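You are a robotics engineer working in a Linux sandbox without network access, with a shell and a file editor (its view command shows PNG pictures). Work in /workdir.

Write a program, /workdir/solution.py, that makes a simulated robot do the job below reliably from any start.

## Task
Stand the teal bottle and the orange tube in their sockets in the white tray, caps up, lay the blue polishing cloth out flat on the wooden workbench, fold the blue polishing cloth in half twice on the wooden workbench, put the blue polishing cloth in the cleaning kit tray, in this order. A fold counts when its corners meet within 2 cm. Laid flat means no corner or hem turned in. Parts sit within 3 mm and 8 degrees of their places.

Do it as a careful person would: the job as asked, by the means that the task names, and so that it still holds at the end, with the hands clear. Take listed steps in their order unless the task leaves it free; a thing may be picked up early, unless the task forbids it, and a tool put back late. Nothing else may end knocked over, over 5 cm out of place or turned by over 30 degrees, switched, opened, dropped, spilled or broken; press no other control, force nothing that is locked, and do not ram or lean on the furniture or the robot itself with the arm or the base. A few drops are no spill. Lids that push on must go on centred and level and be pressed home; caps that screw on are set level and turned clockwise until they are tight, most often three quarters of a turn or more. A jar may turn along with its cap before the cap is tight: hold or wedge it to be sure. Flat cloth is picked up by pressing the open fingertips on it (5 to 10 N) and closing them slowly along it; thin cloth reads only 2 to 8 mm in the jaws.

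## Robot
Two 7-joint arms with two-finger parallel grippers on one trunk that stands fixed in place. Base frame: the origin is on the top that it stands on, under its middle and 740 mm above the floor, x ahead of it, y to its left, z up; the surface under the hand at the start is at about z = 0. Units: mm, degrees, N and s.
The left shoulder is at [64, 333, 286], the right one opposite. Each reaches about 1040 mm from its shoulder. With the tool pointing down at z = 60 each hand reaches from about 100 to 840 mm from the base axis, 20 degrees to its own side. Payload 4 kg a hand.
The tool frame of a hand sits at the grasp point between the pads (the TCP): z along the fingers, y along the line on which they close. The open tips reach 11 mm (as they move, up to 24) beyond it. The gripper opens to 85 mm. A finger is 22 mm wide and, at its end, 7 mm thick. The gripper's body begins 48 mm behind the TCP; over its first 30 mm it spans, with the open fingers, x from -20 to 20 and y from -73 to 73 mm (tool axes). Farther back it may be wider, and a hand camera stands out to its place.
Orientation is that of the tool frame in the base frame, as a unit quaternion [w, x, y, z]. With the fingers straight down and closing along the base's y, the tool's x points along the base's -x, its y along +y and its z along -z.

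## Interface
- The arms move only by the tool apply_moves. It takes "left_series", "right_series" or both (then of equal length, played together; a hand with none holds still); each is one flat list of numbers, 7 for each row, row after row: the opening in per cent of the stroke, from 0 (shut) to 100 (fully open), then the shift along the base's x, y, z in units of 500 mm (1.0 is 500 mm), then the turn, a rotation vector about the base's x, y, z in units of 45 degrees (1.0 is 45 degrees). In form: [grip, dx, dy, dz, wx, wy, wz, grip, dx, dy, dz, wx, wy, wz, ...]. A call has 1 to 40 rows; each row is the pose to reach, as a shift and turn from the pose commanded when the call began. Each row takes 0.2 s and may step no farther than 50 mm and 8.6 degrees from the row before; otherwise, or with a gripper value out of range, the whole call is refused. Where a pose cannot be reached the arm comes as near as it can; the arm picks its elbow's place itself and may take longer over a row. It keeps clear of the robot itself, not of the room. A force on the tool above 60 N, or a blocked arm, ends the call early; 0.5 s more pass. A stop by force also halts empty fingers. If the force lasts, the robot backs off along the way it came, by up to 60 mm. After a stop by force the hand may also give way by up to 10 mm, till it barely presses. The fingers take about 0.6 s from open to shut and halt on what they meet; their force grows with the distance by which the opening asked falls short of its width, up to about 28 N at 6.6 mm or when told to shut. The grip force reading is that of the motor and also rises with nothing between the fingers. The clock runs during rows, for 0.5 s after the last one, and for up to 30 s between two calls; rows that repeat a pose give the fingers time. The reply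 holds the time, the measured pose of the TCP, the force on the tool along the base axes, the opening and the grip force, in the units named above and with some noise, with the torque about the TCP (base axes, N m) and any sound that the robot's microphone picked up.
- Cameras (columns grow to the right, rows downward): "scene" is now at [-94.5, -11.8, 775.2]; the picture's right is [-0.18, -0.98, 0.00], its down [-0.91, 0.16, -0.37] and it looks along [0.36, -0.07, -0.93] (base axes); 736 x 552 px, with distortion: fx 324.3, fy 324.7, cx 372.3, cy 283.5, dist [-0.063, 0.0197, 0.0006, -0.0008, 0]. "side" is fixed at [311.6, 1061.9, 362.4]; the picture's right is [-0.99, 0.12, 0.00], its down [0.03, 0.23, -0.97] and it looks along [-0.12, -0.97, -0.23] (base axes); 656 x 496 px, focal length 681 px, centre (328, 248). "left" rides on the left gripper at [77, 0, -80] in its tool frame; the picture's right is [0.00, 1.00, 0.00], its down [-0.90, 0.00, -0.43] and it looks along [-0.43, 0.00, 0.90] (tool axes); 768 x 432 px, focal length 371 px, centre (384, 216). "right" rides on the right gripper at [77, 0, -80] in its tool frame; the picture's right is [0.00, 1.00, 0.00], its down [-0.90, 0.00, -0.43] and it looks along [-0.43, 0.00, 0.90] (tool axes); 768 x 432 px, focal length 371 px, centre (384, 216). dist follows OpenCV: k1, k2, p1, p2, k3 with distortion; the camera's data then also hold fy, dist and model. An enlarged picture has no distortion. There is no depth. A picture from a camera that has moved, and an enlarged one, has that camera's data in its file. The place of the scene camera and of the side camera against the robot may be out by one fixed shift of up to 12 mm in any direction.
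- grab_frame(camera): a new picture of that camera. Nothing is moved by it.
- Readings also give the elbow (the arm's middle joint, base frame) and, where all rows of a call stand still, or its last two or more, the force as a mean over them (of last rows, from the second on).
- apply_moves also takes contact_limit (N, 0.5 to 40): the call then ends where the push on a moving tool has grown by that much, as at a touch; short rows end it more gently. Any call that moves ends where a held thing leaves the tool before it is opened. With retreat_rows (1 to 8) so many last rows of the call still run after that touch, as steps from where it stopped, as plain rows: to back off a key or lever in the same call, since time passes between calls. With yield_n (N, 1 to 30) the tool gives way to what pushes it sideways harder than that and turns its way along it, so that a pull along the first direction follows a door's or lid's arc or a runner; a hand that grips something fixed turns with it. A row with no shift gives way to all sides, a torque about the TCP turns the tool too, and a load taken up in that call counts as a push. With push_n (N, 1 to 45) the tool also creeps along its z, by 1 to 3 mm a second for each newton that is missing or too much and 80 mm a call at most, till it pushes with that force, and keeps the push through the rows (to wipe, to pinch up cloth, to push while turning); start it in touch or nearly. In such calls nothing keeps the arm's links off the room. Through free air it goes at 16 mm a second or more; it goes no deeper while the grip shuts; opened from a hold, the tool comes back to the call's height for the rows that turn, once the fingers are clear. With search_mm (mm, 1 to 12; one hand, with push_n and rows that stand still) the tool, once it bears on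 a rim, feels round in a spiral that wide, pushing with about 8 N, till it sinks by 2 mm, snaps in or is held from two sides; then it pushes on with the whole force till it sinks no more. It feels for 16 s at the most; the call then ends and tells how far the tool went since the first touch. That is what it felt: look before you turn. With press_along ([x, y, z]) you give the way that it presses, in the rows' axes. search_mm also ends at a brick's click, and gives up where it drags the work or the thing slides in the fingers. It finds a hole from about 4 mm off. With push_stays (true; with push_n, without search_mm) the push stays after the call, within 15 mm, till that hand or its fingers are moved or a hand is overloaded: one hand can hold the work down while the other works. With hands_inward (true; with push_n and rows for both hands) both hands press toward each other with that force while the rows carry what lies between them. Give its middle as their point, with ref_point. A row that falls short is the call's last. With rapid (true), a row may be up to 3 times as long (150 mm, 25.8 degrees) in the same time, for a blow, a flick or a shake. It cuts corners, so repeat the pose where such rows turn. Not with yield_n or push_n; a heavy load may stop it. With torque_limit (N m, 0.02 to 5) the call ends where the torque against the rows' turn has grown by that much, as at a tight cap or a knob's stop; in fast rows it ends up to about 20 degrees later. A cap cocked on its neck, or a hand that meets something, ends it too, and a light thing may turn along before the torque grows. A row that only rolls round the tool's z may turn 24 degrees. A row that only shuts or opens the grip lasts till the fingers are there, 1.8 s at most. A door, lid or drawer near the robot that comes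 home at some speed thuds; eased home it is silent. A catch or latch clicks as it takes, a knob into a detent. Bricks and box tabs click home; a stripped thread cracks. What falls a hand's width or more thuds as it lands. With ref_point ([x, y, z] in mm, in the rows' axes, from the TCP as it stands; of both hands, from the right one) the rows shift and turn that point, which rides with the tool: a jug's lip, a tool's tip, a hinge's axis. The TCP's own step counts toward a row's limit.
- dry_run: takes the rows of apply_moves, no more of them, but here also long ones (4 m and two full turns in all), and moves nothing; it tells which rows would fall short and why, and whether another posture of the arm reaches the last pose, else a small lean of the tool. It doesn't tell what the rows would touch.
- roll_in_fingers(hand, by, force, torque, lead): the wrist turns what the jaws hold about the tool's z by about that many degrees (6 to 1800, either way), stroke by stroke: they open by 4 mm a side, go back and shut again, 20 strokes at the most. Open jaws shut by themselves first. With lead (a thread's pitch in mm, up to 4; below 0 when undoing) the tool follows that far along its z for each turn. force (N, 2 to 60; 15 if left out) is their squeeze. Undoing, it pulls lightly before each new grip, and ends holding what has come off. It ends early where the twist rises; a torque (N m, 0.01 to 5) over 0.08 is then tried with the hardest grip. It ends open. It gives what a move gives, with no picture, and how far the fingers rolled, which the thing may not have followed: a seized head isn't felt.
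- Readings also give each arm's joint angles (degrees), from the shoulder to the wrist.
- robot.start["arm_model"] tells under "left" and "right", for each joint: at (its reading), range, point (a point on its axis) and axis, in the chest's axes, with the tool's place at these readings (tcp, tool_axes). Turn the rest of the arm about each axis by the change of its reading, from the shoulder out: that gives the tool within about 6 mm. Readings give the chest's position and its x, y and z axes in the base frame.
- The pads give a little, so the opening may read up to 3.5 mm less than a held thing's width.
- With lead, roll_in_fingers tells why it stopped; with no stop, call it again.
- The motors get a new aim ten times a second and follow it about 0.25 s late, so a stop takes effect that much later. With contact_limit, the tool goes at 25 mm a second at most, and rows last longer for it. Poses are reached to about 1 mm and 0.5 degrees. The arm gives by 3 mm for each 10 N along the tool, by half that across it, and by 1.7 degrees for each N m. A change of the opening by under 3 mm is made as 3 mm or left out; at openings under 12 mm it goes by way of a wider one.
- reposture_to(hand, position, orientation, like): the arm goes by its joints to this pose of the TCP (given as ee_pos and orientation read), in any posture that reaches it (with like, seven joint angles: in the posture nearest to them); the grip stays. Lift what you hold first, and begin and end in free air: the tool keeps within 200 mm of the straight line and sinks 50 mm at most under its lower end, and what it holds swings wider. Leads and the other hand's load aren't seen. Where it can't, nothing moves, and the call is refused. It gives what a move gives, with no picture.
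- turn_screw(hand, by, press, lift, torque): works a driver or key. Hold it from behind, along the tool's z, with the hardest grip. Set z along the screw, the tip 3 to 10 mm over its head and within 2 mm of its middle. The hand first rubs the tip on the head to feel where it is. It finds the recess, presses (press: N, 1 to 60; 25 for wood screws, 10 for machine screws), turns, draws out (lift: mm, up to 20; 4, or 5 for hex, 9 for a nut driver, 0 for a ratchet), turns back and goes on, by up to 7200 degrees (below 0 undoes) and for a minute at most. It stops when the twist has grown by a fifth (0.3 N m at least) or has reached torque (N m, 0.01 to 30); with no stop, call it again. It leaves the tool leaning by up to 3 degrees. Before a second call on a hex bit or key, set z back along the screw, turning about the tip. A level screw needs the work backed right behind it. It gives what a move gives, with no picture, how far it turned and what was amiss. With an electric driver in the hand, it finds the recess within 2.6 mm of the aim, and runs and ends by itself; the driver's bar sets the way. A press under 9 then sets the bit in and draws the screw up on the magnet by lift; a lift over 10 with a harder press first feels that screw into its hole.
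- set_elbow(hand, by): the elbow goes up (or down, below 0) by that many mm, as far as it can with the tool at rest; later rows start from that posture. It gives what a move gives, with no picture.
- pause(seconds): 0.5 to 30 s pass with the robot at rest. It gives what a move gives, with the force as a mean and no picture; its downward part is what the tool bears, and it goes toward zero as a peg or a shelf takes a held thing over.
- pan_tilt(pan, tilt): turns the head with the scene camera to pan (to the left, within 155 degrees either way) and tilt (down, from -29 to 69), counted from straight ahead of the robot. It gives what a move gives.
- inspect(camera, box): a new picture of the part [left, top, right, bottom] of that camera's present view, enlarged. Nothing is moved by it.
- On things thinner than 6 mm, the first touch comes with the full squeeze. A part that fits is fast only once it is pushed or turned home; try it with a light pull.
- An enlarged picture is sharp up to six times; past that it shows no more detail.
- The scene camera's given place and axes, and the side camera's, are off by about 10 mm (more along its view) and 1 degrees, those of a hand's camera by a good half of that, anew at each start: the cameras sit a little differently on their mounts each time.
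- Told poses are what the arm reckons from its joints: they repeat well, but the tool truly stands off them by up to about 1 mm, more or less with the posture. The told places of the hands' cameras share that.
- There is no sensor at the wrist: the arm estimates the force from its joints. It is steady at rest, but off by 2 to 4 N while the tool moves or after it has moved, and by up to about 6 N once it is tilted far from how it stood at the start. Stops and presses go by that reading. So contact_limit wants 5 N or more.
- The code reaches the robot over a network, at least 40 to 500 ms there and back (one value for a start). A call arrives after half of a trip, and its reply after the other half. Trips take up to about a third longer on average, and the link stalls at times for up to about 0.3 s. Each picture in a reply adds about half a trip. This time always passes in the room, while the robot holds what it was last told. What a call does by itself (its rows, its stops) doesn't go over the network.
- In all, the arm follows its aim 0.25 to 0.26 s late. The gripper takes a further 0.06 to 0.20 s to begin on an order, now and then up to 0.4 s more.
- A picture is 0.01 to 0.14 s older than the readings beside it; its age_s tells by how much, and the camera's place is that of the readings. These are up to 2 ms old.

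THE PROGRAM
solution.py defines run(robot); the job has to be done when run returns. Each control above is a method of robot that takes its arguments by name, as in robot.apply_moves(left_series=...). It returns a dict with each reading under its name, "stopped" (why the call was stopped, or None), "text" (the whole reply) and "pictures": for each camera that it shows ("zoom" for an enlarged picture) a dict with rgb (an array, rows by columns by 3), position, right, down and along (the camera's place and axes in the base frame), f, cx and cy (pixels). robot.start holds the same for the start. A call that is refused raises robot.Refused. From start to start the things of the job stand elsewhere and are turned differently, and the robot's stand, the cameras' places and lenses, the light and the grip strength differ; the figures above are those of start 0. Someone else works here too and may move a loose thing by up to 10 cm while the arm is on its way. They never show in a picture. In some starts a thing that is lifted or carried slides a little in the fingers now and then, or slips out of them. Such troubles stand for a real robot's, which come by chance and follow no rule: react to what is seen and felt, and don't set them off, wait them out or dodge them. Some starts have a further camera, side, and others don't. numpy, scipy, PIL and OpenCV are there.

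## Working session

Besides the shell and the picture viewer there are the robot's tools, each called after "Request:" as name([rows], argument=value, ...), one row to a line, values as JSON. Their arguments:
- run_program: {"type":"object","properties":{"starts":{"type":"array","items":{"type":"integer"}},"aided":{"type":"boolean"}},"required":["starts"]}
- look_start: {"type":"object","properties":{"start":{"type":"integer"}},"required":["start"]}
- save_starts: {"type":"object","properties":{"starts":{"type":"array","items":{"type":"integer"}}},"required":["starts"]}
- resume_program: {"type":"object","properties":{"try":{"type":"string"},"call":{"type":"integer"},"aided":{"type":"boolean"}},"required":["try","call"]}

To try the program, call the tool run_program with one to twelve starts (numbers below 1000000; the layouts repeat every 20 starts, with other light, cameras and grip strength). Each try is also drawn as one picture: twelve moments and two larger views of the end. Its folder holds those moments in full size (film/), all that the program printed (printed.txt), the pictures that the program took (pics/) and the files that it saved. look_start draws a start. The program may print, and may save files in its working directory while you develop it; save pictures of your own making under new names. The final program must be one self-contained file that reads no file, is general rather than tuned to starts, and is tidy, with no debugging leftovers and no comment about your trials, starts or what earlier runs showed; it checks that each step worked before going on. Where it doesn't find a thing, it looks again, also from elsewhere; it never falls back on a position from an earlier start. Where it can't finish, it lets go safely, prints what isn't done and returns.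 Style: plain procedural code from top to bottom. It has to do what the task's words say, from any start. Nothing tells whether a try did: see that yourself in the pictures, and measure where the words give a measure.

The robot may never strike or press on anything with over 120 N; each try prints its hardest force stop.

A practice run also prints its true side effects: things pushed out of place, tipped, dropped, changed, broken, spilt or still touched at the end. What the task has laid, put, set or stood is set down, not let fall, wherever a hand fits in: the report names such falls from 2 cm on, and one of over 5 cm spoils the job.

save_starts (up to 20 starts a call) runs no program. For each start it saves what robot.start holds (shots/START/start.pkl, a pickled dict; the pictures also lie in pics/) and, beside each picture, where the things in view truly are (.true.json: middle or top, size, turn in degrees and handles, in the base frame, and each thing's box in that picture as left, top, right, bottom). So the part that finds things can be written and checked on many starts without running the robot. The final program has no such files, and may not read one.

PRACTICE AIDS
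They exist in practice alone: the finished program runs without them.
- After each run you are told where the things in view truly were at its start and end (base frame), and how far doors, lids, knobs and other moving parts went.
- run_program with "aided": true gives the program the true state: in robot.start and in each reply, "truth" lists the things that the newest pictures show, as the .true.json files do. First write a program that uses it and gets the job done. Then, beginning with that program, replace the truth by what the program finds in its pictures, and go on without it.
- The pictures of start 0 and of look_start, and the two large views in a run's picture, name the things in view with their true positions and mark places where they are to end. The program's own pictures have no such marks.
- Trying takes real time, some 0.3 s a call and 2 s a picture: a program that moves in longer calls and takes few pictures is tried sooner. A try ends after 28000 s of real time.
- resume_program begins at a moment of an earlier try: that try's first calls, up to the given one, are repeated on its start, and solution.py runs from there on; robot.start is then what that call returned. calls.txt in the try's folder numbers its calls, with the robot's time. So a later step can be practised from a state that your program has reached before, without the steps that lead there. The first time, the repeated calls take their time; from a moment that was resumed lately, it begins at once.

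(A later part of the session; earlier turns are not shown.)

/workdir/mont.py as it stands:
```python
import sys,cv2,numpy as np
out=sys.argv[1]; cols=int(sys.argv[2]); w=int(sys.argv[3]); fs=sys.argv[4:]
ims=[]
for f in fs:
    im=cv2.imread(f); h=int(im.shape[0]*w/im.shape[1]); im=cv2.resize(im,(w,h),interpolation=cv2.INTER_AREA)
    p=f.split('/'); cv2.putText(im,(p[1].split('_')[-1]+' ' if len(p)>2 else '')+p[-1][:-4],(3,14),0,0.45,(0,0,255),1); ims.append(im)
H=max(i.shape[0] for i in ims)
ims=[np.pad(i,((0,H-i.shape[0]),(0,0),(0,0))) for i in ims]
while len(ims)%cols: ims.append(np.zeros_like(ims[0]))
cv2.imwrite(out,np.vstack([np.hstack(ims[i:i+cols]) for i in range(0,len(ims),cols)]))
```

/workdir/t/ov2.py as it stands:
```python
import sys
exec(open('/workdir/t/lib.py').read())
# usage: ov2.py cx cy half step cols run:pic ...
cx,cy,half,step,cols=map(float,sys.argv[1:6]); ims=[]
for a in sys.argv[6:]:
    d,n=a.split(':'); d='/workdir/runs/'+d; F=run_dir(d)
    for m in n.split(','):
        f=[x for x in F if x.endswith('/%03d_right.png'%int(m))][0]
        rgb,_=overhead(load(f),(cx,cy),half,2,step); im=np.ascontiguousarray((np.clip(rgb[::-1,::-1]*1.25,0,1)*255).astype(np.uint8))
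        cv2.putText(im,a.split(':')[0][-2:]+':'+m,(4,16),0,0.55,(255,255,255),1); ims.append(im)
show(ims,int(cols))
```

Request:
run_program(starts=[41,42,43,48,51,52,56,58,24,57,54,55], aided=true)

```text
start 41: the program ran to its end; ended at 177 s after 97 calls; force stops 0; side effects: none; picture: runs/038_start41/film.png
truly, at the start (base frame, mm): teal mist bottle middle [442.0, -202.0, 16.0], turned -94.0 degrees; orange swab tube middle [330.0, -205.0, 9.0], turned 0.0 degrees; blue polishing cloth middle [364.0, 90.0, 16.0], its own corners [[296.0, 162.0, 13.0], [351.0, 89.0, 1.0], [385.0, -76.0, 1.0], [431.0, 176.0, 1.0]], 36% lying open; wooden workbench top [339.0, -135.0, 0.0], turned 90.0 degrees; cleaning kit tray top [340.0, -353.0, 4.0], turned 90.0 degrees; cleaning kit tray middle [340.0, -385.0, 15.0], turned -90.0 degrees
truly, at the end (base frame, mm): teal mist bottle middle [434.0, -229.0, 16.0], turned -111.0 degrees; orange swab tube middle [330.0, -205.0, 9.0], turned 0.0 degrees; blue polishing cloth middle [421.0, -46.0, 7.0], its own corners [[487.0, -112.0, 14.0], [494.0, -97.0, 1.0], [482.0, -126.0, 1.0], [477.0, -114.0, 11.0]], 24% lying open; wooden workbench top [339.0, -135.0, 0.0], turned 90.0 degrees; cleaning kit tray top [340.0, -353.0, 4.0], turned 90.0 degrees; cleaning kit tray middle [340.0, -385.0, 15.0], turned -90.0 degrees
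V {'N': 42}
corners [(1.1, 428.0, 177.0, -110), (1.3, 384.0, -74.0, 85), (2.6, 327.0, 208.0, -98), (3.4, 287.0, 179.0, -26)]
shape [288. 292. 291. 288.] 18 wall 742
flat 290 182 2 296 -108 7 574 -110 1 567 172 1 sides 277 290 278 282 open 0.96 top 12.0
near 289 183 294 -109
pinched far-near L -3 (109 113) R 0 (113 113)
half held L -5 -10 1 R -1 -7 0 at 477 185 476 -107
shape [301. 135. 292. 134.] 8 wall 742
half L -5 -10 1 R -1 -7 0 at 477 185 476 -107
apart 94
held [6.5, 6.8]
nipped x 0 0 0 -12 y 253 0 -6 254 z 3 1 1 13 = 260 / 260 t121
shape [158. 150. 145. 129.] 6 wall 742
quarters x 6 0 3 -2 y 3 0 -10 3 z 11 1 1 9 = 13 / 16 t145
held [2.7]
moved x -7 0 -12 -17 y -15 0 -29 -17 z 14 1 1 11 = 31 / 31 t176
TROUBLE an arm has no posture for its next pose

start 42: the program ran to its end; ended at 218 s after 97 calls; force stops 0; side effects: none; picture: runs/038_start42/film.png
truly, at the start (base frame, mm): teal mist bottle middle [444.0, -187.0, 16.0], turned -95.0 degrees; orange swab tube middle [330.0, -205.0, 9.0], turned 0.0 degrees; blue polishing cloth middle [364.0, 90.0, 16.0], its own corners [[296.0, 162.0, 13.0], [351.0, 89.0, 1.0], [385.0, -77.0, 1.0], [431.0, 175.0, 1.0]], 36% lying open; wooden workbench top [339.0, -135.0, 0.0], turned 90.0 degrees; cleaning kit tray top [340.0, -354.0, 4.0], turned 90.0 degrees
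truly, at the end (base frame, mm): teal mist bottle middle [431.0, -226.0, 16.0], turned -110.0 degrees; orange swab tube middle [330.0, -205.0, 9.0], turned 0.0 degrees; blue polishing cloth middle [425.0, -42.0, 6.0], its own corners [[493.0, -106.0, 15.0], [479.0, -60.0, 1.0], [504.0, -106.0, 1.0], [483.0, -108.0, 15.0]], 26% lying open; wooden workbench top [339.0, -135.0, 0.0], turned 90.0 degrees; cleaning kit tray top [340.0, -354.0, 4.0], turned 90.0 degrees; cleaning kit tray middle [340.0, -385.0, 15.0], turned -90.0 degrees
V {'N': 50, 'D': 50}
corners [(1.2, 430.0, 173.0, -111), (1.2, 385.0, -76.0, 85), (2.7, 330.0, 204.0, -99), (3.4, 290.0, 175.0, -26)]
shape [289. 289. 284. 288.] 22 wall 744
flat 296 196 4 289 -94 7 571 -111 1 568 172 2 sides 273 290 283 283 open 0.96 top 15.0
near 296 195 288 -96
pinched far-near L -6 (107 113) R 0 (112 112)
half held L -6 -9 1 R 0 -8 0 at 477 184 474 -106
shape [298. 134. 289. 142.] 10 wall 742
half L -6 -9 1 R 1 -8 0 at 477 184 474 -106
apart 92
held [5.1, 3.2]
nipped x 0 0 4 -7 y 246 0 -5 246 z 1 1 1 9 = 251 / 251 t150
shape [155. 147. 140. 138.] 5 wall 742
quarters x 6 0 6 -7 y 7 0 -6 1 z 20 1 1 17 = 14 / 23 t177
held [2.7]
moved x 14 0 25 4 y -46 0 -46 -48 z 15 1 1 15 = 52 / 52 t217

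start 43: the program ran to its end; ended at 213 s after 99 calls; force stops 0; side effects: none; picture: runs/038_start43/film.png
truly, at the start (base frame, mm): teal mist bottle middle [437.0, -155.0, 16.0], turned -85.0 degrees; orange swab tube middle [330.0, -155.0, 9.0], turned 0.0 degrees; blue polishing cloth middle [364.0, 140.0, 16.0], its own corners [[296.0, 212.0, 13.0], [351.0, 139.0, 1.0], [385.0, -26.0, 1.0], [430.0, 226.0, 1.0]], 36% lying open; wooden workbench top [339.0, -85.0, 0.0], turned 90.0 degrees; cleaning kit tray top [340.0, -303.0, 4.0], turned 90.0 degrees; cleaning kit tray middle [340.0, -335.0, 15.0], turned -90.0 degrees
truly, at the end (base frame, mm): teal mist bottle middle [426.0, -183.0, 16.0], turned -99.0 degrees; orange swab tube middle [330.0, -155.0, 9.0], turned 0.0 degrees; blue polishing cloth middle [417.0, -35.0, 7.0], its own corners [[474.0, -102.0, 8.0], [487.0, -92.0, 1.0], [478.0, -113.0, 1.0], [485.0, -103.0, 10.0]], 23% lying open; wooden workbench top [339.0, -85.0, 0.0], turned 90.0 degrees; cleaning kit tray top [340.0, -304.0, 4.0], turned 90.0 degrees; cleaning kit tray middle [340.0, -336.0, 15.0], turned -90.0 degrees
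V {'N': 42, 'along': 0.35}
corners [(1.1, 429.0, 224.0, -110), (1.3, 384.0, -26.0, 86), (2.9, 329.0, 251.0, -99), (3.5, 287.0, 221.0, -24)]
shape [288. 290. 287. 288.] 11 wall 742
flat 296 205 1 290 -85 7 570 -102 1 572 184 2 sides 277 290 281 286 open 0.96 top 14.0
near 295 203 288 -87
pinched far-near L -4 (109 113) R 0 (111 112)
half held L -5 -10 1 R -1 -9 0 at 476 198 475 -93
shape [300. 135. 289. 137.] 9 wall 742
half L -5 -10 1 R 0 -9 0 at 476 198 475 -93
apart 93
held [10.8, 10.0]
nipped x -5 0 0 -4 y 251 0 -8 253 z 0 1 1 16 = 261 / 261 t144
shape [157. 150. 144. 126.] 5 wall 742
quarters x 1 0 3 2 y -1 0 -10 -8 z 7 1 1 8 = 10 / 11 t175
held [6.0]
moved x -13 0 -9 -2 y -10 0 -21 -11 z 8 1 1 10 = 22 / 22 t211
TROUBLE an arm has no posture for its next pose

start 48: the program ran to its end; ended at 171 s after 82 calls; force stops 0; side effects: none; picture: runs/038_start48/film.png
truly, at the start (base frame, mm): teal mist bottle middle [463.0, -199.0, 16.0], turned -87.0 degrees; orange swab tube middle [330.0, -205.0, 9.0], turned 0.0 degrees; blue polishing cloth middle [364.0, 90.0, 16.0], its own corners [[296.0, 162.0, 13.0], [351.0, 89.0, 1.0], [385.0, -76.0, 1.0], [431.0, 176.0, 1.0]], 36% lying open; wooden workbench top [339.0, -135.0, 0.0], turned 90.0 degrees; cleaning kit tray top [340.0, -353.0, 4.0], turned 90.0 degrees; cleaning kit tray middle [340.0, -385.0, 15.0], turned -90.0 degrees
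truly, at the end (base frame, mm): teal mist bottle middle [461.0, -236.0, 16.0], turned -97.0 degrees; orange swab tube middle [330.0, -205.0, 9.0], turned 0.0 degrees; blue polishing cloth middle [408.0, -67.0, 5.0], its own corners [[461.0, -58.0, 4.0], [485.0, -114.0, 1.0], [485.0, -125.0, 1.0], [483.0, -120.0, 16.0]], 22% lying open; wooden workbench top [339.0, -135.0, 0.0], turned 90.0 degrees; cleaning kit tray top [340.0, -354.0, 4.0], turned 90.0 degrees; cleaning kit tray middle [340.0, -385.0, 15.0], turned -90.0 degrees
V {'N': 36, 'D': 36}
corners [(1.1, 431.0, 173.0, -110), (1.2, 386.0, -77.0, 86), (2.9, 331.0, 204.0, -99), (3.5, 290.0, 176.0, -26)]
shape [285. 290. 289. 290.] 10 wall 746
flat 295 203 1 284 -89 6 565 -107 10 573 176 1 sides 279 292 282 283 open 0.96 top 12.0
near 296 201 283 -91
pinched far-near L -3 (111 114) R -4 (108 113)
half held L -1 -12 1 R -4 -8 6 at 473 189 475 -106
shape [300. 133. 289. 132.] 8 wall 746
half L -2 -11 0 R -4 -8 5 at 474 188 476 -106
apart 91
held [9.9, 4.3]
nipped x -3 0 -4 -5 y 254 0 -9 253 z 1 1 6 6 = 263 / 263 t133
shape [140. 132. 135. 137.] 5 wall 744
quarters x -24 0 0 -2 y 56 0 -11 -6 z 4 1 1 16 = 71 / 71 t161

start 51: the program ran to its end; ended at 156 s after 79 calls; force stops 0; side effects: none; picture: runs/038_start51/film.png
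truly, at the start (base frame, mm): teal mist bottle middle [469.0, -191.0, 16.0], turned -111.0 degrees; orange swab tube middle [330.0, -205.0, 9.0], turned 0.0 degrees; blue polishing cloth middle [364.0, 90.0, 16.0], its own corners [[296.0, 162.0, 13.0], [351.0, 89.0, 1.0], [385.0, -76.0, 1.0], [431.0, 176.0, 1.0]], 36% lying open; wooden workbench top [339.0, -135.0, 0.0], turned 90.0 degrees; cleaning kit tray top [340.0, -353.0, 4.0], turned 90.0 degrees; cleaning kit tray middle [340.0, -385.0, 15.0], turned -90.0 degrees
truly, at the end (base frame, mm): teal mist bottle middle [454.0, -231.0, 16.0], turned -119.0 degrees; orange swab tube middle [330.0, -205.0, 9.0], turned 0.0 degrees; blue polishing cloth middle [415.0, -63.0, 5.0], its own corners [[482.0, -132.0, 15.0], [485.0, -110.0, 1.0], [485.0, -115.0, 1.0], [480.0, -133.0, 14.0]], 24% lying open; wooden workbench top [339.0, -135.0, 0.0], turned 90.0 degrees; cleaning kit tray top [340.0, -353.0, 4.0], turned 90.0 degrees; cleaning kit tray middle [340.0, -385.0, 15.0], turned -90.0 degrees
V {'D': 42}
corners [(1.2, 385.0, -79.0, 85), (1.3, 431.0, 169.0, -111), (2.5, 332.0, 202.0, -100), (3.2, 290.0, 174.0, -26)]
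shape [284. 285. 287. 293.] 9 wall 744
flat 297 204 1 284 -89 6 566 -109 8 571 175 2 sides 276 293 283 284 open 0.96 top 15.0
near 300 196 282 -93
pinched far-near L -5 (108 113) R -4 (108 113)
half held L -4 -10 1 R -4 -7 6 at 476 189 474 -105
shape [294. 130. 288. 133.] 8 wall 742
half L -3 -10 1 R -4 -7 5 at 476 189 474 -105
apart 89
held [2.4, 4.3]
nipped x -6 0 -2 -8 y 241 0 -5 241 z 1 1 6 12 = 246 / 246 t124
shape [155. 132. 149. 133.] 7 wall 742
quarters x -3 0 0 -5 y -22 0 -5 -23 z 15 1 1 14 = 23 / 26 t150
TROUBLE an arm has no posture for its next pose

start 52: the program ran to its end; ended at 207 s after 101 calls; force stops 0; side effects: none; picture: runs/038_start52/film.png
truly, at the start (base frame, mm): teal mist bottle middle [436.0, -203.0, 16.0], turned -101.0 degrees; orange swab tube middle [330.0, -205.0, 9.0], turned 0.0 degrees; blue polishing cloth middle [364.0, 90.0, 16.0], its own corners [[296.0, 162.0, 13.0], [351.0, 89.0, 1.0], [385.0, -76.0, 1.0], [431.0, 176.0, 1.0]], 36% lying open; wooden workbench top [339.0, -135.0, 0.0], turned 90.0 degrees; cleaning kit tray top [340.0, -353.0, 4.0], turned 90.0 degrees; cleaning kit tray middle [340.0, -385.0, 15.0], turned -90.0 degrees
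truly, at the end (base frame, mm): teal mist bottle middle [431.0, -229.0, 16.0], turned 79.0 degrees; orange swab tube middle [246.0, -210.0, 9.0], turned -174.0 degrees; blue polishing cloth middle [317.0, -337.0, 20.0], its own corners [[293.0, -436.0, 21.0], [318.0, -331.0, 7.0], [267.0, -277.0, 8.0], [239.0, -286.0, 5.0]], 22% lying open; wooden workbench top [339.0, -135.0, 0.0], turned 90.0 degrees; cleaning kit tray top [340.0, -353.0, 4.0], turned 90.0 degrees; cleaning kit tray middle [340.0, -385.0, 15.0], turned -90.0 degrees; purple t-shirt middle [469.0, -717.0, 44.0], its own corners (two of the hem, then the upper outer ends) [[562.0, -709.0, 4.0], [458.0, -736.0, 2.0], [549.0, -589.0, 12.0], [537.0, -777.0, 1.0]], the middle of its top edge [358.0, -686.0, 4.0], 12% lying open
V {'D': 50}
corners [(1.2, 386.0, -78.0, 85), (1.2, 431.0, 170.0, -110), (2.7, 332.0, 203.0, -100), (3.4, 291.0, 175.0, -26)]
shape [286. 286. 286. 292.] 13 wall 744
flat 297 204 1 282 -88 5 567 -96 1 569 176 1 sides 273 292 285 272 open 0.97 top 15.0
near 300 198 281 -91
pinched far-near L -5 (107 113) R 0 (112 113)
half held L -25 -5 1 R 0 6 0 at 470 194 475 -100
shape [293. 130. 294. 130.] 6 wall 746
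half L -25 -5 1 R 0 6 0 at 470 194 475 -100
apart 89
held [3.3, 3.3]
nipped x -3 0 1 -39 y 247 0 6 258 z 2 1 1 16 = 260 / 261 t140
shape [155. 130. 153. 132.] 9 wall 744
quarters x 3 0 0 -8 y 2 0 1 -17 z 20 1 1 12 = 21 / 23 t166
held [11.7]
reach 115
False
in tray x -25 0 -51 -79 y -105 0 54 45 z 21 7 8 5 = 161 / 161 t206

start 56: the program ran to its end; ended at 164 s after 81 calls; force stops 0; side effects: none; picture: runs/038_start56/film.png
truly, at the start (base frame, mm): teal mist bottle middle [467.0, -196.0, 16.0], turned -96.0 degrees; orange swab tube middle [330.0, -205.0, 9.0], turned 0.0 degrees; blue polishing cloth middle [364.0, 90.0, 16.0], its own corners [[296.0, 162.0, 13.0], [351.0, 89.0, 1.0], [385.0, -77.0, 1.0], [431.0, 175.0, 1.0]], 36% lying open; wooden workbench top [339.0, -135.0, 0.0], turned 90.0 degrees; cleaning kit tray top [340.0, -354.0, 4.0], turned 90.0 degrees
truly, at the end (base frame, mm): teal mist bottle middle [463.0, -240.0, 16.0], turned -100.0 degrees; orange swab tube middle [330.0, -205.0, 9.0], turned 0.0 degrees; blue polishing cloth middle [412.0, -54.0, 5.0], its own corners [[479.0, -121.0, 10.0], [437.0, -106.0, 1.0], [480.0, -126.0, 1.0], [475.0, -128.0, 13.0]], 24% lying open; wooden workbench top [339.0, -135.0, 0.0], turned 90.0 degrees; cleaning kit tray top [340.0, -357.0, 4.0], turned 89.0 degrees; cleaning kit tray middle [339.0, -388.0, 15.0], turned -91.0 degrees
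V {'D': 42, 'along': 0.33}
corners [(1.1, 428.0, 174.0, -110), (1.2, 384.0, -76.0, 85), (2.7, 328.0, 206.0, -98), (3.6, 287.0, 177.0, -25)]
shape [287. 286. 287. 291.] 10 wall 742
flat 305 210 5 286 -80 7 565 -107 11 567 170 1 sides 265 291 280 277 open 0.96 top 14.0
near 304 210 285 -82
pinched far-near L -3 (109 112) R -5 (107 113)
half held L -4 -4 1 R 34 -18 6 at 475 175 437 -101
shape [291. 136. 293. 130.] 7 wall 742
half L -4 -4 1 R 38 -17 6 at 474 173 433 -103
apart 96
held [2.8, 4.1]
nipped x 33 0 40 32 y 235 0 -14 236 z 3 1 7 4 = 250 / 250 t130
shape [150. 137. 145. 132.] 7 wall 740
quarters x 42 0 43 38 y -15 0 -20 -22 z 10 1 1 13 = 47 / 47 t156

start 58: the program ran to its end; ended at 209 s after 103 calls; force stops 0; side effects: none; picture: runs/038_start58/film.png
truly, at the start (base frame, mm): teal mist bottle middle [413.0, -189.0, 16.0], turned -103.0 degrees; orange swab tube middle [330.0, -205.0, 9.0], turned 0.0 degrees; blue polishing cloth middle [364.0, 90.0, 16.0], its own corners [[296.0, 162.0, 13.0], [351.0, 89.0, 1.0], [385.0, -76.0, 1.0], [431.0, 176.0, 1.0]], 36% lying open; wooden workbench top [339.0, -135.0, 0.0], turned 90.0 degrees; cleaning kit tray top [340.0, -353.0, 4.0], turned 90.0 degrees; cleaning kit tray middle [340.0, -385.0, 15.0], turned -90.0 degrees
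truly, at the end (base frame, mm): teal mist bottle middle [402.0, -225.0, 16.0], turned 72.0 degrees; orange swab tube middle [262.0, -208.0, 9.0], turned 4.0 degrees; blue polishing cloth middle [312.0, -323.0, 18.0], its own corners [[299.0, -446.0, 17.0], [261.0, -408.0, 5.0], [351.0, -225.0, 2.0], [232.0, -278.0, 1.0]], 34% lying open; wooden workbench top [339.0, -135.0, 0.0], turned 90.0 degrees; cleaning kit tray top [340.0, -353.0, 4.0], turned 90.0 degrees; cleaning kit tray middle [340.0, -385.0, 15.0], turned -90.0 degrees; purple t-shirt middle [469.0, -717.0, 44.0], its own corners (two of the hem, then the upper outer ends) [[562.0, -709.0, 4.0], [458.0, -736.0, 2.0], [549.0, -589.0, 12.0], [537.0, -777.0, 1.0]], the middle of its top edge [358.0, -686.0, 4.0], 12% lying open
V {'D': 36}
corners [(1.2, 429.0, 172.0, -110), (1.4, 384.0, -77.0, 85), (2.6, 330.0, 203.0, -99), (3.7, 289.0, 174.0, -26)]
shape [292. 287. 282. 291.] 11 wall 744
flat 307 205 4 289 -82 7 574 -109 1 576 172 1 sides 271 288 286 281 open 0.96 top 14.0
near 307 203 287 -86
pinched far-near L -2 (109 112) R 0 (111 112)
half held L 1 -13 0 R 0 -8 0 at 472 189 474 -104
shape [301. 135. 290. 135.] 9 wall 744
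half L 1 -13 0 R 0 -8 0 at 472 189 474 -104
apart 93
held [2.2, 4.1]
nipped x -3 0 -1 0 y 248 0 -9 249 z 1 1 1 26 = 258 / 259 t134
shape [158. 146. 143. 127.] 6 wall 742
quarters x -4 0 -1 -8 y -4 0 -13 -12 z 17 1 1 8 = 14 / 18 t164
held [10.0]
reach 138
False
in tray x 38 0 90 -29 y -38 0 183 130 z 17 5 2 1 = 227 / 227 t208

start 24: the program ran to its end; ended at 1168 s after 680 calls; force stops 0; side effects: none; picture: runs/038_start24/film.png
truly, at the start (base frame, mm): teal mist bottle middle [468.0, -188.0, 16.0], turned -97.0 degrees; orange swab tube middle [330.0, -205.0, 9.0], turned 0.0 degrees; blue polishing cloth middle [364.0, 90.0, 16.0], its own corners [[296.0, 162.0, 13.0], [351.0, 89.0, 1.0], [385.0, -76.0, 1.0], [431.0, 176.0, 1.0]], 36% lying open; wooden workbench top [339.0, -135.0, 0.0], turned 90.0 degrees; cleaning kit tray top [340.0, -353.0, 4.0], turned 90.0 degrees; cleaning kit tray middle [340.0, -385.0, 15.0], turned -90.0 degrees
truly, at the end (base frame, mm): teal mist bottle middle [468.0, -188.0, 16.0], turned -97.0 degrees; orange swab tube middle [344.0, -286.0, 13.0], turned -16.0 degrees; blue polishing cloth middle [364.0, 90.0, 16.0], its own corners [[296.0, 162.0, 13.0], [351.0, 89.0, 1.0], [385.0, -76.0, 1.0], [431.0, 176.0, 1.0]], 36% lying open; wooden workbench top [339.0, -135.0, 0.0], turned 90.0 degrees; cleaning kit tray top [340.0, -353.0, 4.0], turned 90.0 degrees; cleaning kit tray middle [340.0, -385.0, 15.0], turned -90.0 degrees; purple t-shirt middle [469.0, -717.0, 44.0], its own corners (two of the hem, then the upper outer ends) [[562.0, -709.0, 4.0], [458.0, -736.0, 2.0], [549.0, -589.0, 12.0], [537.0, -777.0, 1.0]], the middle of its top edge [358.0, -686.0, 4.0], 12% lying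 open
V parts
Standing the orange part: the part has been moved
Standing the orange part: the part slipped out of the fingers
stands orange [0. 1.]
Standing the orange part: the orange part was not found
stands orange [0. 1.]
Standing the orange part: the orange part was not found
stands orange [0. 1.]
Standing the orange part: the orange part was not found
stands orange [0. 1.]
Standing the orange part: the orange part was not found
stands orange [0. 1.]
Standing the orange part: the orange part was not found
stands orange [0. 1.]
TROUBLE the orange part does not stand in its socket

start 57: the program ran to its end; ended at 155 s after 73 calls; force stops 0; side effects: none; picture: runs/038_start57/film.png
truly, at the start (base frame, mm): teal mist bottle middle [364.0, -238.0, 16.0], turned -89.0 degrees; orange swab tube middle [280.0, -255.0, 9.0], turned 0.0 degrees; blue polishing cloth middle [314.0, 40.0, 16.0], its own corners [[246.0, 112.0, 13.0], [301.0, 39.0, 1.0], [335.0, -127.0, 1.0], [381.0, 125.0, 1.0]], 36% lying open; wooden workbench top [289.0, -185.0, 0.0], turned 90.0 degrees; cleaning kit tray top [290.0, -404.0, 4.0], turned 90.0 degrees; cleaning kit tray middle [290.0, -435.0, 15.0], turned -90.0 degrees
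truly, at the end (base frame, mm): teal mist bottle middle [253.0, -536.0, 58.0], turned -24.0 degrees; orange swab tube middle [344.0, -535.0, 36.0], turned -14.0 degrees; blue polishing cloth middle [314.0, 40.0, 16.0], its own corners [[246.0, 112.0, 13.0], [301.0, 39.0, 1.0], [335.0, -127.0, 1.0], [381.0, 125.0, 1.0]], 36% lying open; wooden workbench top [289.0, -185.0, 0.0], turned 90.0 degrees; cleaning kit tray top [292.0, -402.0, 4.0], turned 91.0 degrees; cleaning kit tray middle [292.0, -433.0, 15.0], turned -89.0 degrees; purple t-shirt middle [418.0, -768.0, 44.0], its own corners (two of the hem, then the upper outer ends) [[512.0, -760.0, 4.0], [408.0, -787.0, 2.0], [499.0, -639.0, 12.0], [487.0, -827.0, 1.0]], the middle of its top edge [308.0, -736.0, 4.0], 12% lying open
V parts
left [-0.2 -0.5 -1.8]
stands orange [0.31 1.  ]
stood orange 92.0
searched  went since the first touch: [2.4, 2.8, -26.0]
chest position: [-0.1, 0.0, 285.8]
chest axes: [[1.0, 0.0, 0.0], [0.0, 1.0, 0.0], [0.0, 0.0, 1.0]]
head pan, tilt: [12.4, 59.2]
stopped in row 2 (right hand): it sank and bears again, or is held from two sides; the commanded pose is now the measured one
left [2.5 2.2 2.5]
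stands teal [0.37 1.  ]
stood teal 155.0

start 54: the program ran to its end; ended at 125 s after 67 calls; force stops 0; side effects: none; picture: runs/038_start54/film.png
truly, at the start (base frame, mm): teal mist bottle middle [476.0, -187.0, 16.0], turned -73.0 degrees; orange swab tube middle [330.0, -205.0, 9.0], turned 0.0 degrees; blue polishing cloth middle [364.0, 90.0, 16.0], its own corners [[296.0, 162.0, 13.0], [351.0, 89.0, 1.0], [385.0, -76.0, 1.0], [431.0, 176.0, 1.0]], 36% lying open; wooden workbench top [339.0, -135.0, 0.0], turned 90.0 degrees; cleaning kit tray top [340.0, -353.0, 4.0], turned 90.0 degrees; cleaning kit tray middle [340.0, -385.0, 15.0], turned -90.0 degrees
truly, at the end (base frame, mm): teal mist bottle middle [300.0, -487.0, 58.0], turned -16.0 degrees; orange swab tube middle [390.0, -486.0, 36.0], turned -13.0 degrees; blue polishing cloth middle [364.0, 90.0, 16.0], its own corners [[296.0, 162.0, 13.0], [351.0, 89.0, 1.0], [385.0, -76.0, 1.0], [431.0, 176.0, 1.0]], 36% lying open; wooden workbench top [339.0, -135.0, 0.0], turned 90.0 degrees; cleaning kit tray top [340.0, -353.0, 4.0], turned 90.0 degrees; cleaning kit tray middle [340.0, -384.0, 15.0], turned -90.0 degrees; purple t-shirt middle [469.0, -717.0, 44.0], its own corners (two of the hem, then the upper outer ends) [[562.0, -709.0, 4.0], [458.0, -736.0, 2.0], [549.0, -589.0, 12.0], [537.0, -777.0, 1.0]], the middle of its top edge [358.0, -686.0, 4.0], 12% lying open
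V parts
left [ 0.6  0.1 -1.6]
stands orange [0.25 1.  ]
stood orange 79.5
left [ 0.  -0.3 -0.8]
stands teal [0.39 1.  ]
stood teal 124.8

start 55: the program ran to its end; ended at 417 s after 179 calls; force stops 0; side effects: none; picture: runs/038_start55/film.png
truly, at the start (base frame, mm): teal mist bottle middle [464.0, -209.0, 16.0], turned -90.0 degrees; orange swab tube middle [330.0, -205.0, 9.0], turned 0.0 degrees; blue polishing cloth middle [364.0, 90.0, 16.0], its own corners [[296.0, 162.0, 13.0], [351.0, 89.0, 1.0], [385.0, -76.0, 1.0], [431.0, 176.0, 1.0]], 36% lying open; wooden workbench top [339.0, -135.0, 0.0], turned 90.0 degrees; cleaning kit tray top [340.0, -353.0, 4.0], turned 90.0 degrees; cleaning kit tray middle [340.0, -385.0, 15.0], turned -90.0 degrees
truly, at the end (base frame, mm): teal mist bottle middle [464.0, -209.0, 16.0], turned -90.0 degrees; orange swab tube middle [383.0, -465.0, 38.0], turned -14.0 degrees; blue polishing cloth middle [364.0, 90.0, 16.0], its own corners [[296.0, 162.0, 13.0], [351.0, 89.0, 1.0], [385.0, -76.0, 1.0], [431.0, 176.0, 1.0]], 36% lying open; wooden workbench top [339.0, -135.0, 0.0], turned 90.0 degrees; cleaning kit tray top [337.0, -353.0, 4.0], turned 89.0 degrees; cleaning kit tray middle [337.0, -385.0, 15.0], turned -91.0 degrees; purple t-shirt middle [469.0, -717.0, 44.0], its own corners (two of the hem, then the upper outer ends) [[562.0, -709.0, 4.0], [458.0, -736.0, 2.0], [549.0, -589.0, 12.0], [537.0, -777.0, 1.0]], the middle of its top edge [358.0, -686.0, 4.0], 12% lying open
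V parts
left [-0.1  0.8 -2. ]
stands orange [0.07 1.  ]
Standing the orange part: the fingers met something on their way down
stands orange [0.04 1.  ]
Standing the orange part: the fingers met something on their way down
stands orange [0.03 1.  ]
Standing the orange part: the fingers met something on their way down
stands orange [0.03 1.  ]
Standing the orange part: the fingers met something on their way down
stands orange [0.08 1.  ]
Standing the orange part: the fingers met something on their way down
stands orange [0.05 1.  ]
Standing the orange part: the fingers met something on their way down
stands orange [0.04 1.  ]
TROUBLE the orange part does not stand in its socket
```

```bash
cd /workdir; grep -v "TRUTH\|PART teal\|  ring" runs/038_start55/log.txt | cut -c1-170 | uniq | sed -n '18,62p'; echo; grep -v "TRUTH\|PART teal\|  ring" runs/038_start24/log.txt | cut -c1-170 | uniq | sed -n '22,75p'; ls runs/038_start55/pics/*right.png | head -20 | xargs -n1 basename | tr '\n' ' '; ls runs/038_start24/pics/*right.png | head -24 | xargs -n1 basename | tr '\n' ' '
```

```text
  PART orange [330.0, -205.0, 9.0] 0.0 89
  t44 r p[ 389 -546  140] g85.3 F[-2 -1  3] el440 
  PART orange [330.0, -205.0, 9.0] 0.0 89
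  t47 r p[ 390 -545  176] g85.3 F[-1  1  1] el459 
  reposture -79 67 -103 110 61 89 30 got -80 64 -101 110 59 86 32
  t52 r p[ 385 -504  175] g85.3 F[ 0 -2 -1] el474 
  t53 r p[ 385 -504  168] g85.3 F[-1  0  1] el472 
  PART orange [330.0, -205.0, 9.0] 0.0 89
  mount [  3.97  -5.61 -11.12   0.     0.03  -0.65] [[300.3, -487.0, 28.9], [390.0, -487.0, 28.7]] 0.28
  reposture -33 58 -107 106 44 97 99 got -33 57 -106 106 44 96 100
  t59 r p[ 347 -225  244] g85.3 F[ 1 -2  2] el521 
  t60 r p[ 347 -225  245] g85.3 F[ 1 -1 -1] el519 
  PART orange [330.0, -205.0, 9.0] 0.0 89
  t62 r p[ 363 -213  155] g85.3 F[1 0 2] el435 
  PART orange [330.0, -205.0, 9.0] 0.0 89
  part {'colour': 'orange', 'foot': array([ 329.6663029 , -237.63496478]), 'axis': array([-0.00695536,  0.99997581]), 'radius': 9.20001220703125, 'length': 50.39999389648
  t63 r p[ 363 -213  176] g85.3 F[ 1  0 -2] el443 
  reposture -6 62 -97 113 56 104 -17 got -7 58 -93 113 55 100 -14
  t70 r p[ 330 -190  175] g85.3 F[1 1 2] el512 
  t71 r p[ 329 -191   60] g36.5 F[1 0 2] el437 
  PART orange [330.0, -205.0, 9.0] 0.0 89
  there [[0.85, 0.9], [0.0, 0.0]]
  t73 r p[ 329 -190   28] g36.5 F[ 3 -2  3] el413 
  t74 r p[ 329 -191   28] g18.8 F[ 3 -2  3] el413 
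  t76 r p[ 330 -191  176] g18.8 F[ 1 -2  0] el511 
  PART orange [330.0, -200.0, 139.0] 3.0 41
  reposture -93 73 -63 90 -2 79 113 got -93 73 -63 90 -2 79 114
  t84 r p[ 385 -505  175] g18.8 F[-2 -1  2] el411 
  t85 r p[ 385 -505  175] g18.8 F[-1  2  2] el412 
  t86 r p[ 385 -505   88] g18.8 F[-2 -2  2] el353 
  PART orange [394.0, -469.0, 78.0] -10.0 50
  t88 r p[ 385 -504   49] g18.8 F[-1 -1  5] el323 
left [-0.1  0.8 -2. ]
  PART orange [395.0, -466.0, 44.0] -12.0 65
  t90 r p[ 385 -505   48] g36.5 F[-1  2  3] el323 
  t91 r p[ 374 -545  175] g36.5 F[ 0 -2 -1] el409 
  reposture -76 54 -108 111 43 99 137 got -76 54 -108 111 44 99 137
  t94 r p[ 307 -445  245] g36.5 F[-1  0  1] el538 
  t96 r p[ 307 -445  245] g85.3 F[ 1  0 -1] el536 
  PART orange [396.0, -470.0, 38.0] -11.0 84
  tray [ 344.8 -390.9] 1.3 270 210
stands orange [0.07 1.  ]
  reposture -35 54 -104 106 42 94 104 got -36 53 -103 106 42 93 105
  t99 r p[ 349 -230  245] g85.3 F[ 0 -2  0] el541 
  t99 r p[ 349 -231  246] g85.3 F[ 2 -1  0] el542 

  reposture -81 66 -104 112 60 89 30 got -82 64 -101 112 59 86 32
  t52 r p[ 376 -506  175] g85.1 F[0 0 2] el476 
  t53 r p[ 375 -506  168] g85.1 F[0 1 1] el473 
  PART orange [330.0, -205.0, 9.0] 0.0 89
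  mount [ 1.97  0.83 -3.08 -0.16  0.5   0.15] [[298.0, -486.4, 27.1], [387.3, -486.4, 27.7]] 0.82
  reposture -33 58 -107 106 44 97 99 got -33 57 -106 106 44 96 100
  t60 r p[ 346 -223  245] g85.1 F[ 1 -1  1] el523 
  t61 r p[ 345 -223  245] g85.1 F[0 0 1] el523 
  PART orange [330.0, -205.0, 9.0] 0.0 89
  t63 r p[ 362 -214  155] g85.1 F[-2  1  3] el434 
  PART orange [330.0, -205.0, 9.0] 0.0 89
  part {'colour': 'orange', 'foot': array([ 327.83215317, -238.59019663]), 'axis': array([0.00151246, 0.99999886]), 'radius': 8.79998779296875, 'length': 50.0, 'floor': 0
  t65 r p[ 362 -214  176] g85.1 F[-1  1 -1] el444 
  reposture -7 62 -96 113 56 103 -18 got -7 59 -94 113 54 100 -15
  t72 r p[ 327 -192  175] g85.1 F[0 0 0] el510 
  t74 r p[ 328 -191   59] g35.2 F[1 2 2] el438 
  PART orange [368.0, -163.0, 9.0] -89.0 89
  there [[0.0, 0.0], [0.0, 0.0]]
Standing the orange part: the part has been moved
  t76 l p[261 479 201] g85.1 F[-1  3  1] el468 
  t77 r p[ 328 -191   59] g60.5 F[1 2 2] el438 
  t79 r p[ 328 -192  191] g60.5 F[-2  0 -1] el490 
  t82 r p[ 345 -223  245] g85.1 F[-2  2 -1] el491 
  PART orange [368.0, -163.0, 9.0] -89.0 89
  t84 r p[ 409 -165  155] g85.1 F[-2 -1  2] el411 
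  PART orange [368.0, -163.0, 9.0] -89.0 89
  part {'colour': 'orange', 'foot': array([ 398.2830087 , -164.96608041]), 'axis': array([-0.99999954,  0.00095555]), 'radius': 8.800003051757812, 'length': 49.5999755859
  t86 r p[ 409 -165  176] g85.1 F[-2  0 -1] el425 
  reposture -13 63 -110 132 73 96 58 got -14 60 -109 132 73 93 59
  t89 r p[ 351 -165  175] g85.1 F[1 0 1] el499 
  t91 r p[ 352 -164   59] g35.6 F[2 0 2] el417 
  PART orange [368.0, -163.0, 9.0] -89.0 89
  there [[1.0, 1.0], [0.0, 0.0]]
  t94 r p[ 351 -165   28] g35.6 F[0 0 1] el388 
  t95 r p[ 351 -165   28] g18.5 F[0 1 3] el388 
  t97 r p[ 352 -165  176] g18.5 F[-1 -1  0] el501 
  PART orange [369.0, -163.0, 157.0] -89.0 88
  reposture -94 73 -63 90 -2 79 113 got -91 73 -65 92 2 79 112
  t103 r p[ 378 -477  175] g0.0 F[-2  0 -2] el417 stopped (right hand): the held thing left the tool; the commanded pose is now the measured one heard
  t105 r p[ 382 -504  176] g0.0 F[-1  1 -1] el402 
  t107 r p[ 382 -505   87] g0.0 F[0 1 0] el345 
  PART orange [344.0, -286.0, 13.0] -16.0 89
Standing the orange part: the part slipped out of the fingers
  t108 l p[261 480 201] g85.1 F[-1  3 -1] el467 
  t110 r p[ 382 -505   86] g24.9 F[0 2 0] el345 
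  elbow right -150 7 10
  t114 r p[ 383 -505  155] g24.9 F[-1  2 -1] el438 
  elbow right -100 4 4
  t118 r p[ 382 -506  190] g24.9 F[0 0 0] el493 
  reposture -76 54 -108 112 43 98 137 got -76 54 -108 112 43 99 137
  t124 r p[ 305 -444  245] g24.9 F[2 0 0] el539 
  t125 r p[ 306 -443  245] g85.1 F[0 0 0] el538 
  PART orange [344.0, -286.0, 13.0] -16.0 89
  tray [ 337.3 -383.9] 0.0 267 208
000_right.png 011_right.png 013_right.png 016_right.png 018_right.png 024_right.png 028_right.png 030_right.png 035_right.png 040_right.png 045_right.png 047_right.png 054_right.png 057_right.png 059_right.png 062_right.png 064_right.png 069_right.png 083_right.png 086_right.png 000_right.png 011_right.png 013_right.png 016_right.png 018_right.png 024_right.png 028_right.png 030_right.png 035_right.png 042_right.png 044_right.png 049_right.png 054_right.png 059_right.png 071_right.png 074_right.png 077_right.png 079_right.png 083_right.png 086_right.png 090_right.png 092_right.png 096_right.png 100_right.png 
```

View /workdir/runs/038_start58/film.png

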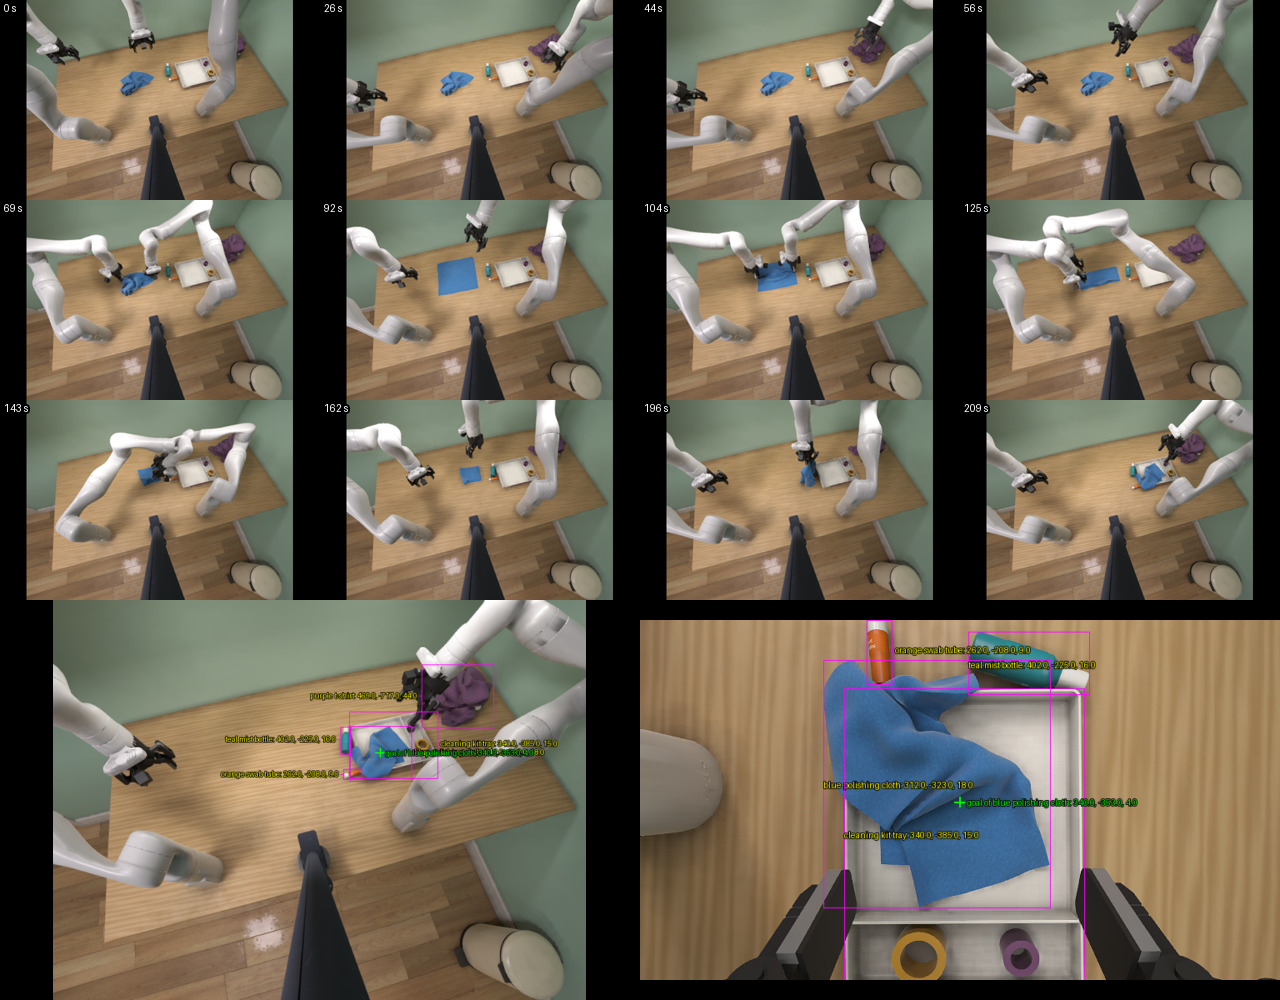

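```bash
cd /workdir
for k in 52 56 48 51; do echo $k $(ls runs/038_start$k/pics/*.png | sed 's/.*pics.//; s/.png//; s/_right//'); done; cat runs/038_start52/pics/*zoom.json | head -30 | tr -d ' \n' | cut -c1-600
```

```text
52 000_left 000 000_scene 000_side 011 013 016 018 024 028 030 050 054 058 064 068 069 070_zoom 071_zoom 076 081 097 098 099_zoom 102 103_zoom 109 112 117_scene 118 120 124
56 000_left 000 000_scene 000_side 011 013 016 018 024 028 030 051 054 058 065 070 071 072_zoom 073_zoom 078 082 097 098 099_zoom 102 103_zoom
48 000_left 000 000_scene 000_side 011 013 016 018 024 028 030 048 050 055 062 067 068 069_zoom 070_zoom 075 079 097 098 099_zoom 103 104_zoom
51 000_left 000 000_scene 000_side 011 013 016 018 024 028 030 047 049 053 060 064 065 066_zoom 068_zoom 073 077 092 093 094_zoom 098 099_zoom
{"position":[417.7,-86.4,392.0],"right":[1.0,0.0031,0.0033],"down":[0.0036,-0.9841,-0.1777],"along":[0.0027,0.1777,-0.9841],"f":2002.5,"cx":124.8,"cy":1112.4,"age_s":0.025}{"position":[417.7,-86.4,392.0],"right":[1.0,0.0031,0.0033],"down":[0.0036,-0.9841,-0.1776],"along":[0.0027,0.1776,-0.9841],"f":1675.3,"cx":144.6,"cy":-30.2,"age_s":0.048}{"position":[408.9,-152.4,391.9],"right":[1.0,-0.0051,0.0043],"down":[-0.0042,-0.9829,-0.1844],"along":[0.0051,0.1844,-0.9829],"f":1685.2,"cx":104.5,"cy":68.3,"age_s":0.049}{"position":[570.8,-222.7,176.5],"right":[-0.7124,-0.7018,-0.0009],"down":[-0.5319,0
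```

```bash
cd /workdir && python3 t/ov2.py 420 40 170 0.7 3 038_start52:68 038_start56:70 038_start48:67 && cp v/a.png v/b.png && R=runs/038_start; python3 mont.py v/a.png 3 520 ${R}52/pics/070_zoom.png ${R}52/pics/071_zoom.png ${R}56/pics/073_zoom.png ${R}48/pics/069_zoom.png ${R}48/pics/070_zoom.png ${R}51/pics/066_zoom.png ${R}52/pics/103_zoom.png ${R}56/pics/103_zoom.png ${R}51/pics/099_zoom.png ${R}48/pics/104_zoom.png ${R}48/pics/103_right.png ${R}51/pics/094_zoom.png
```

```text
(no output)
```

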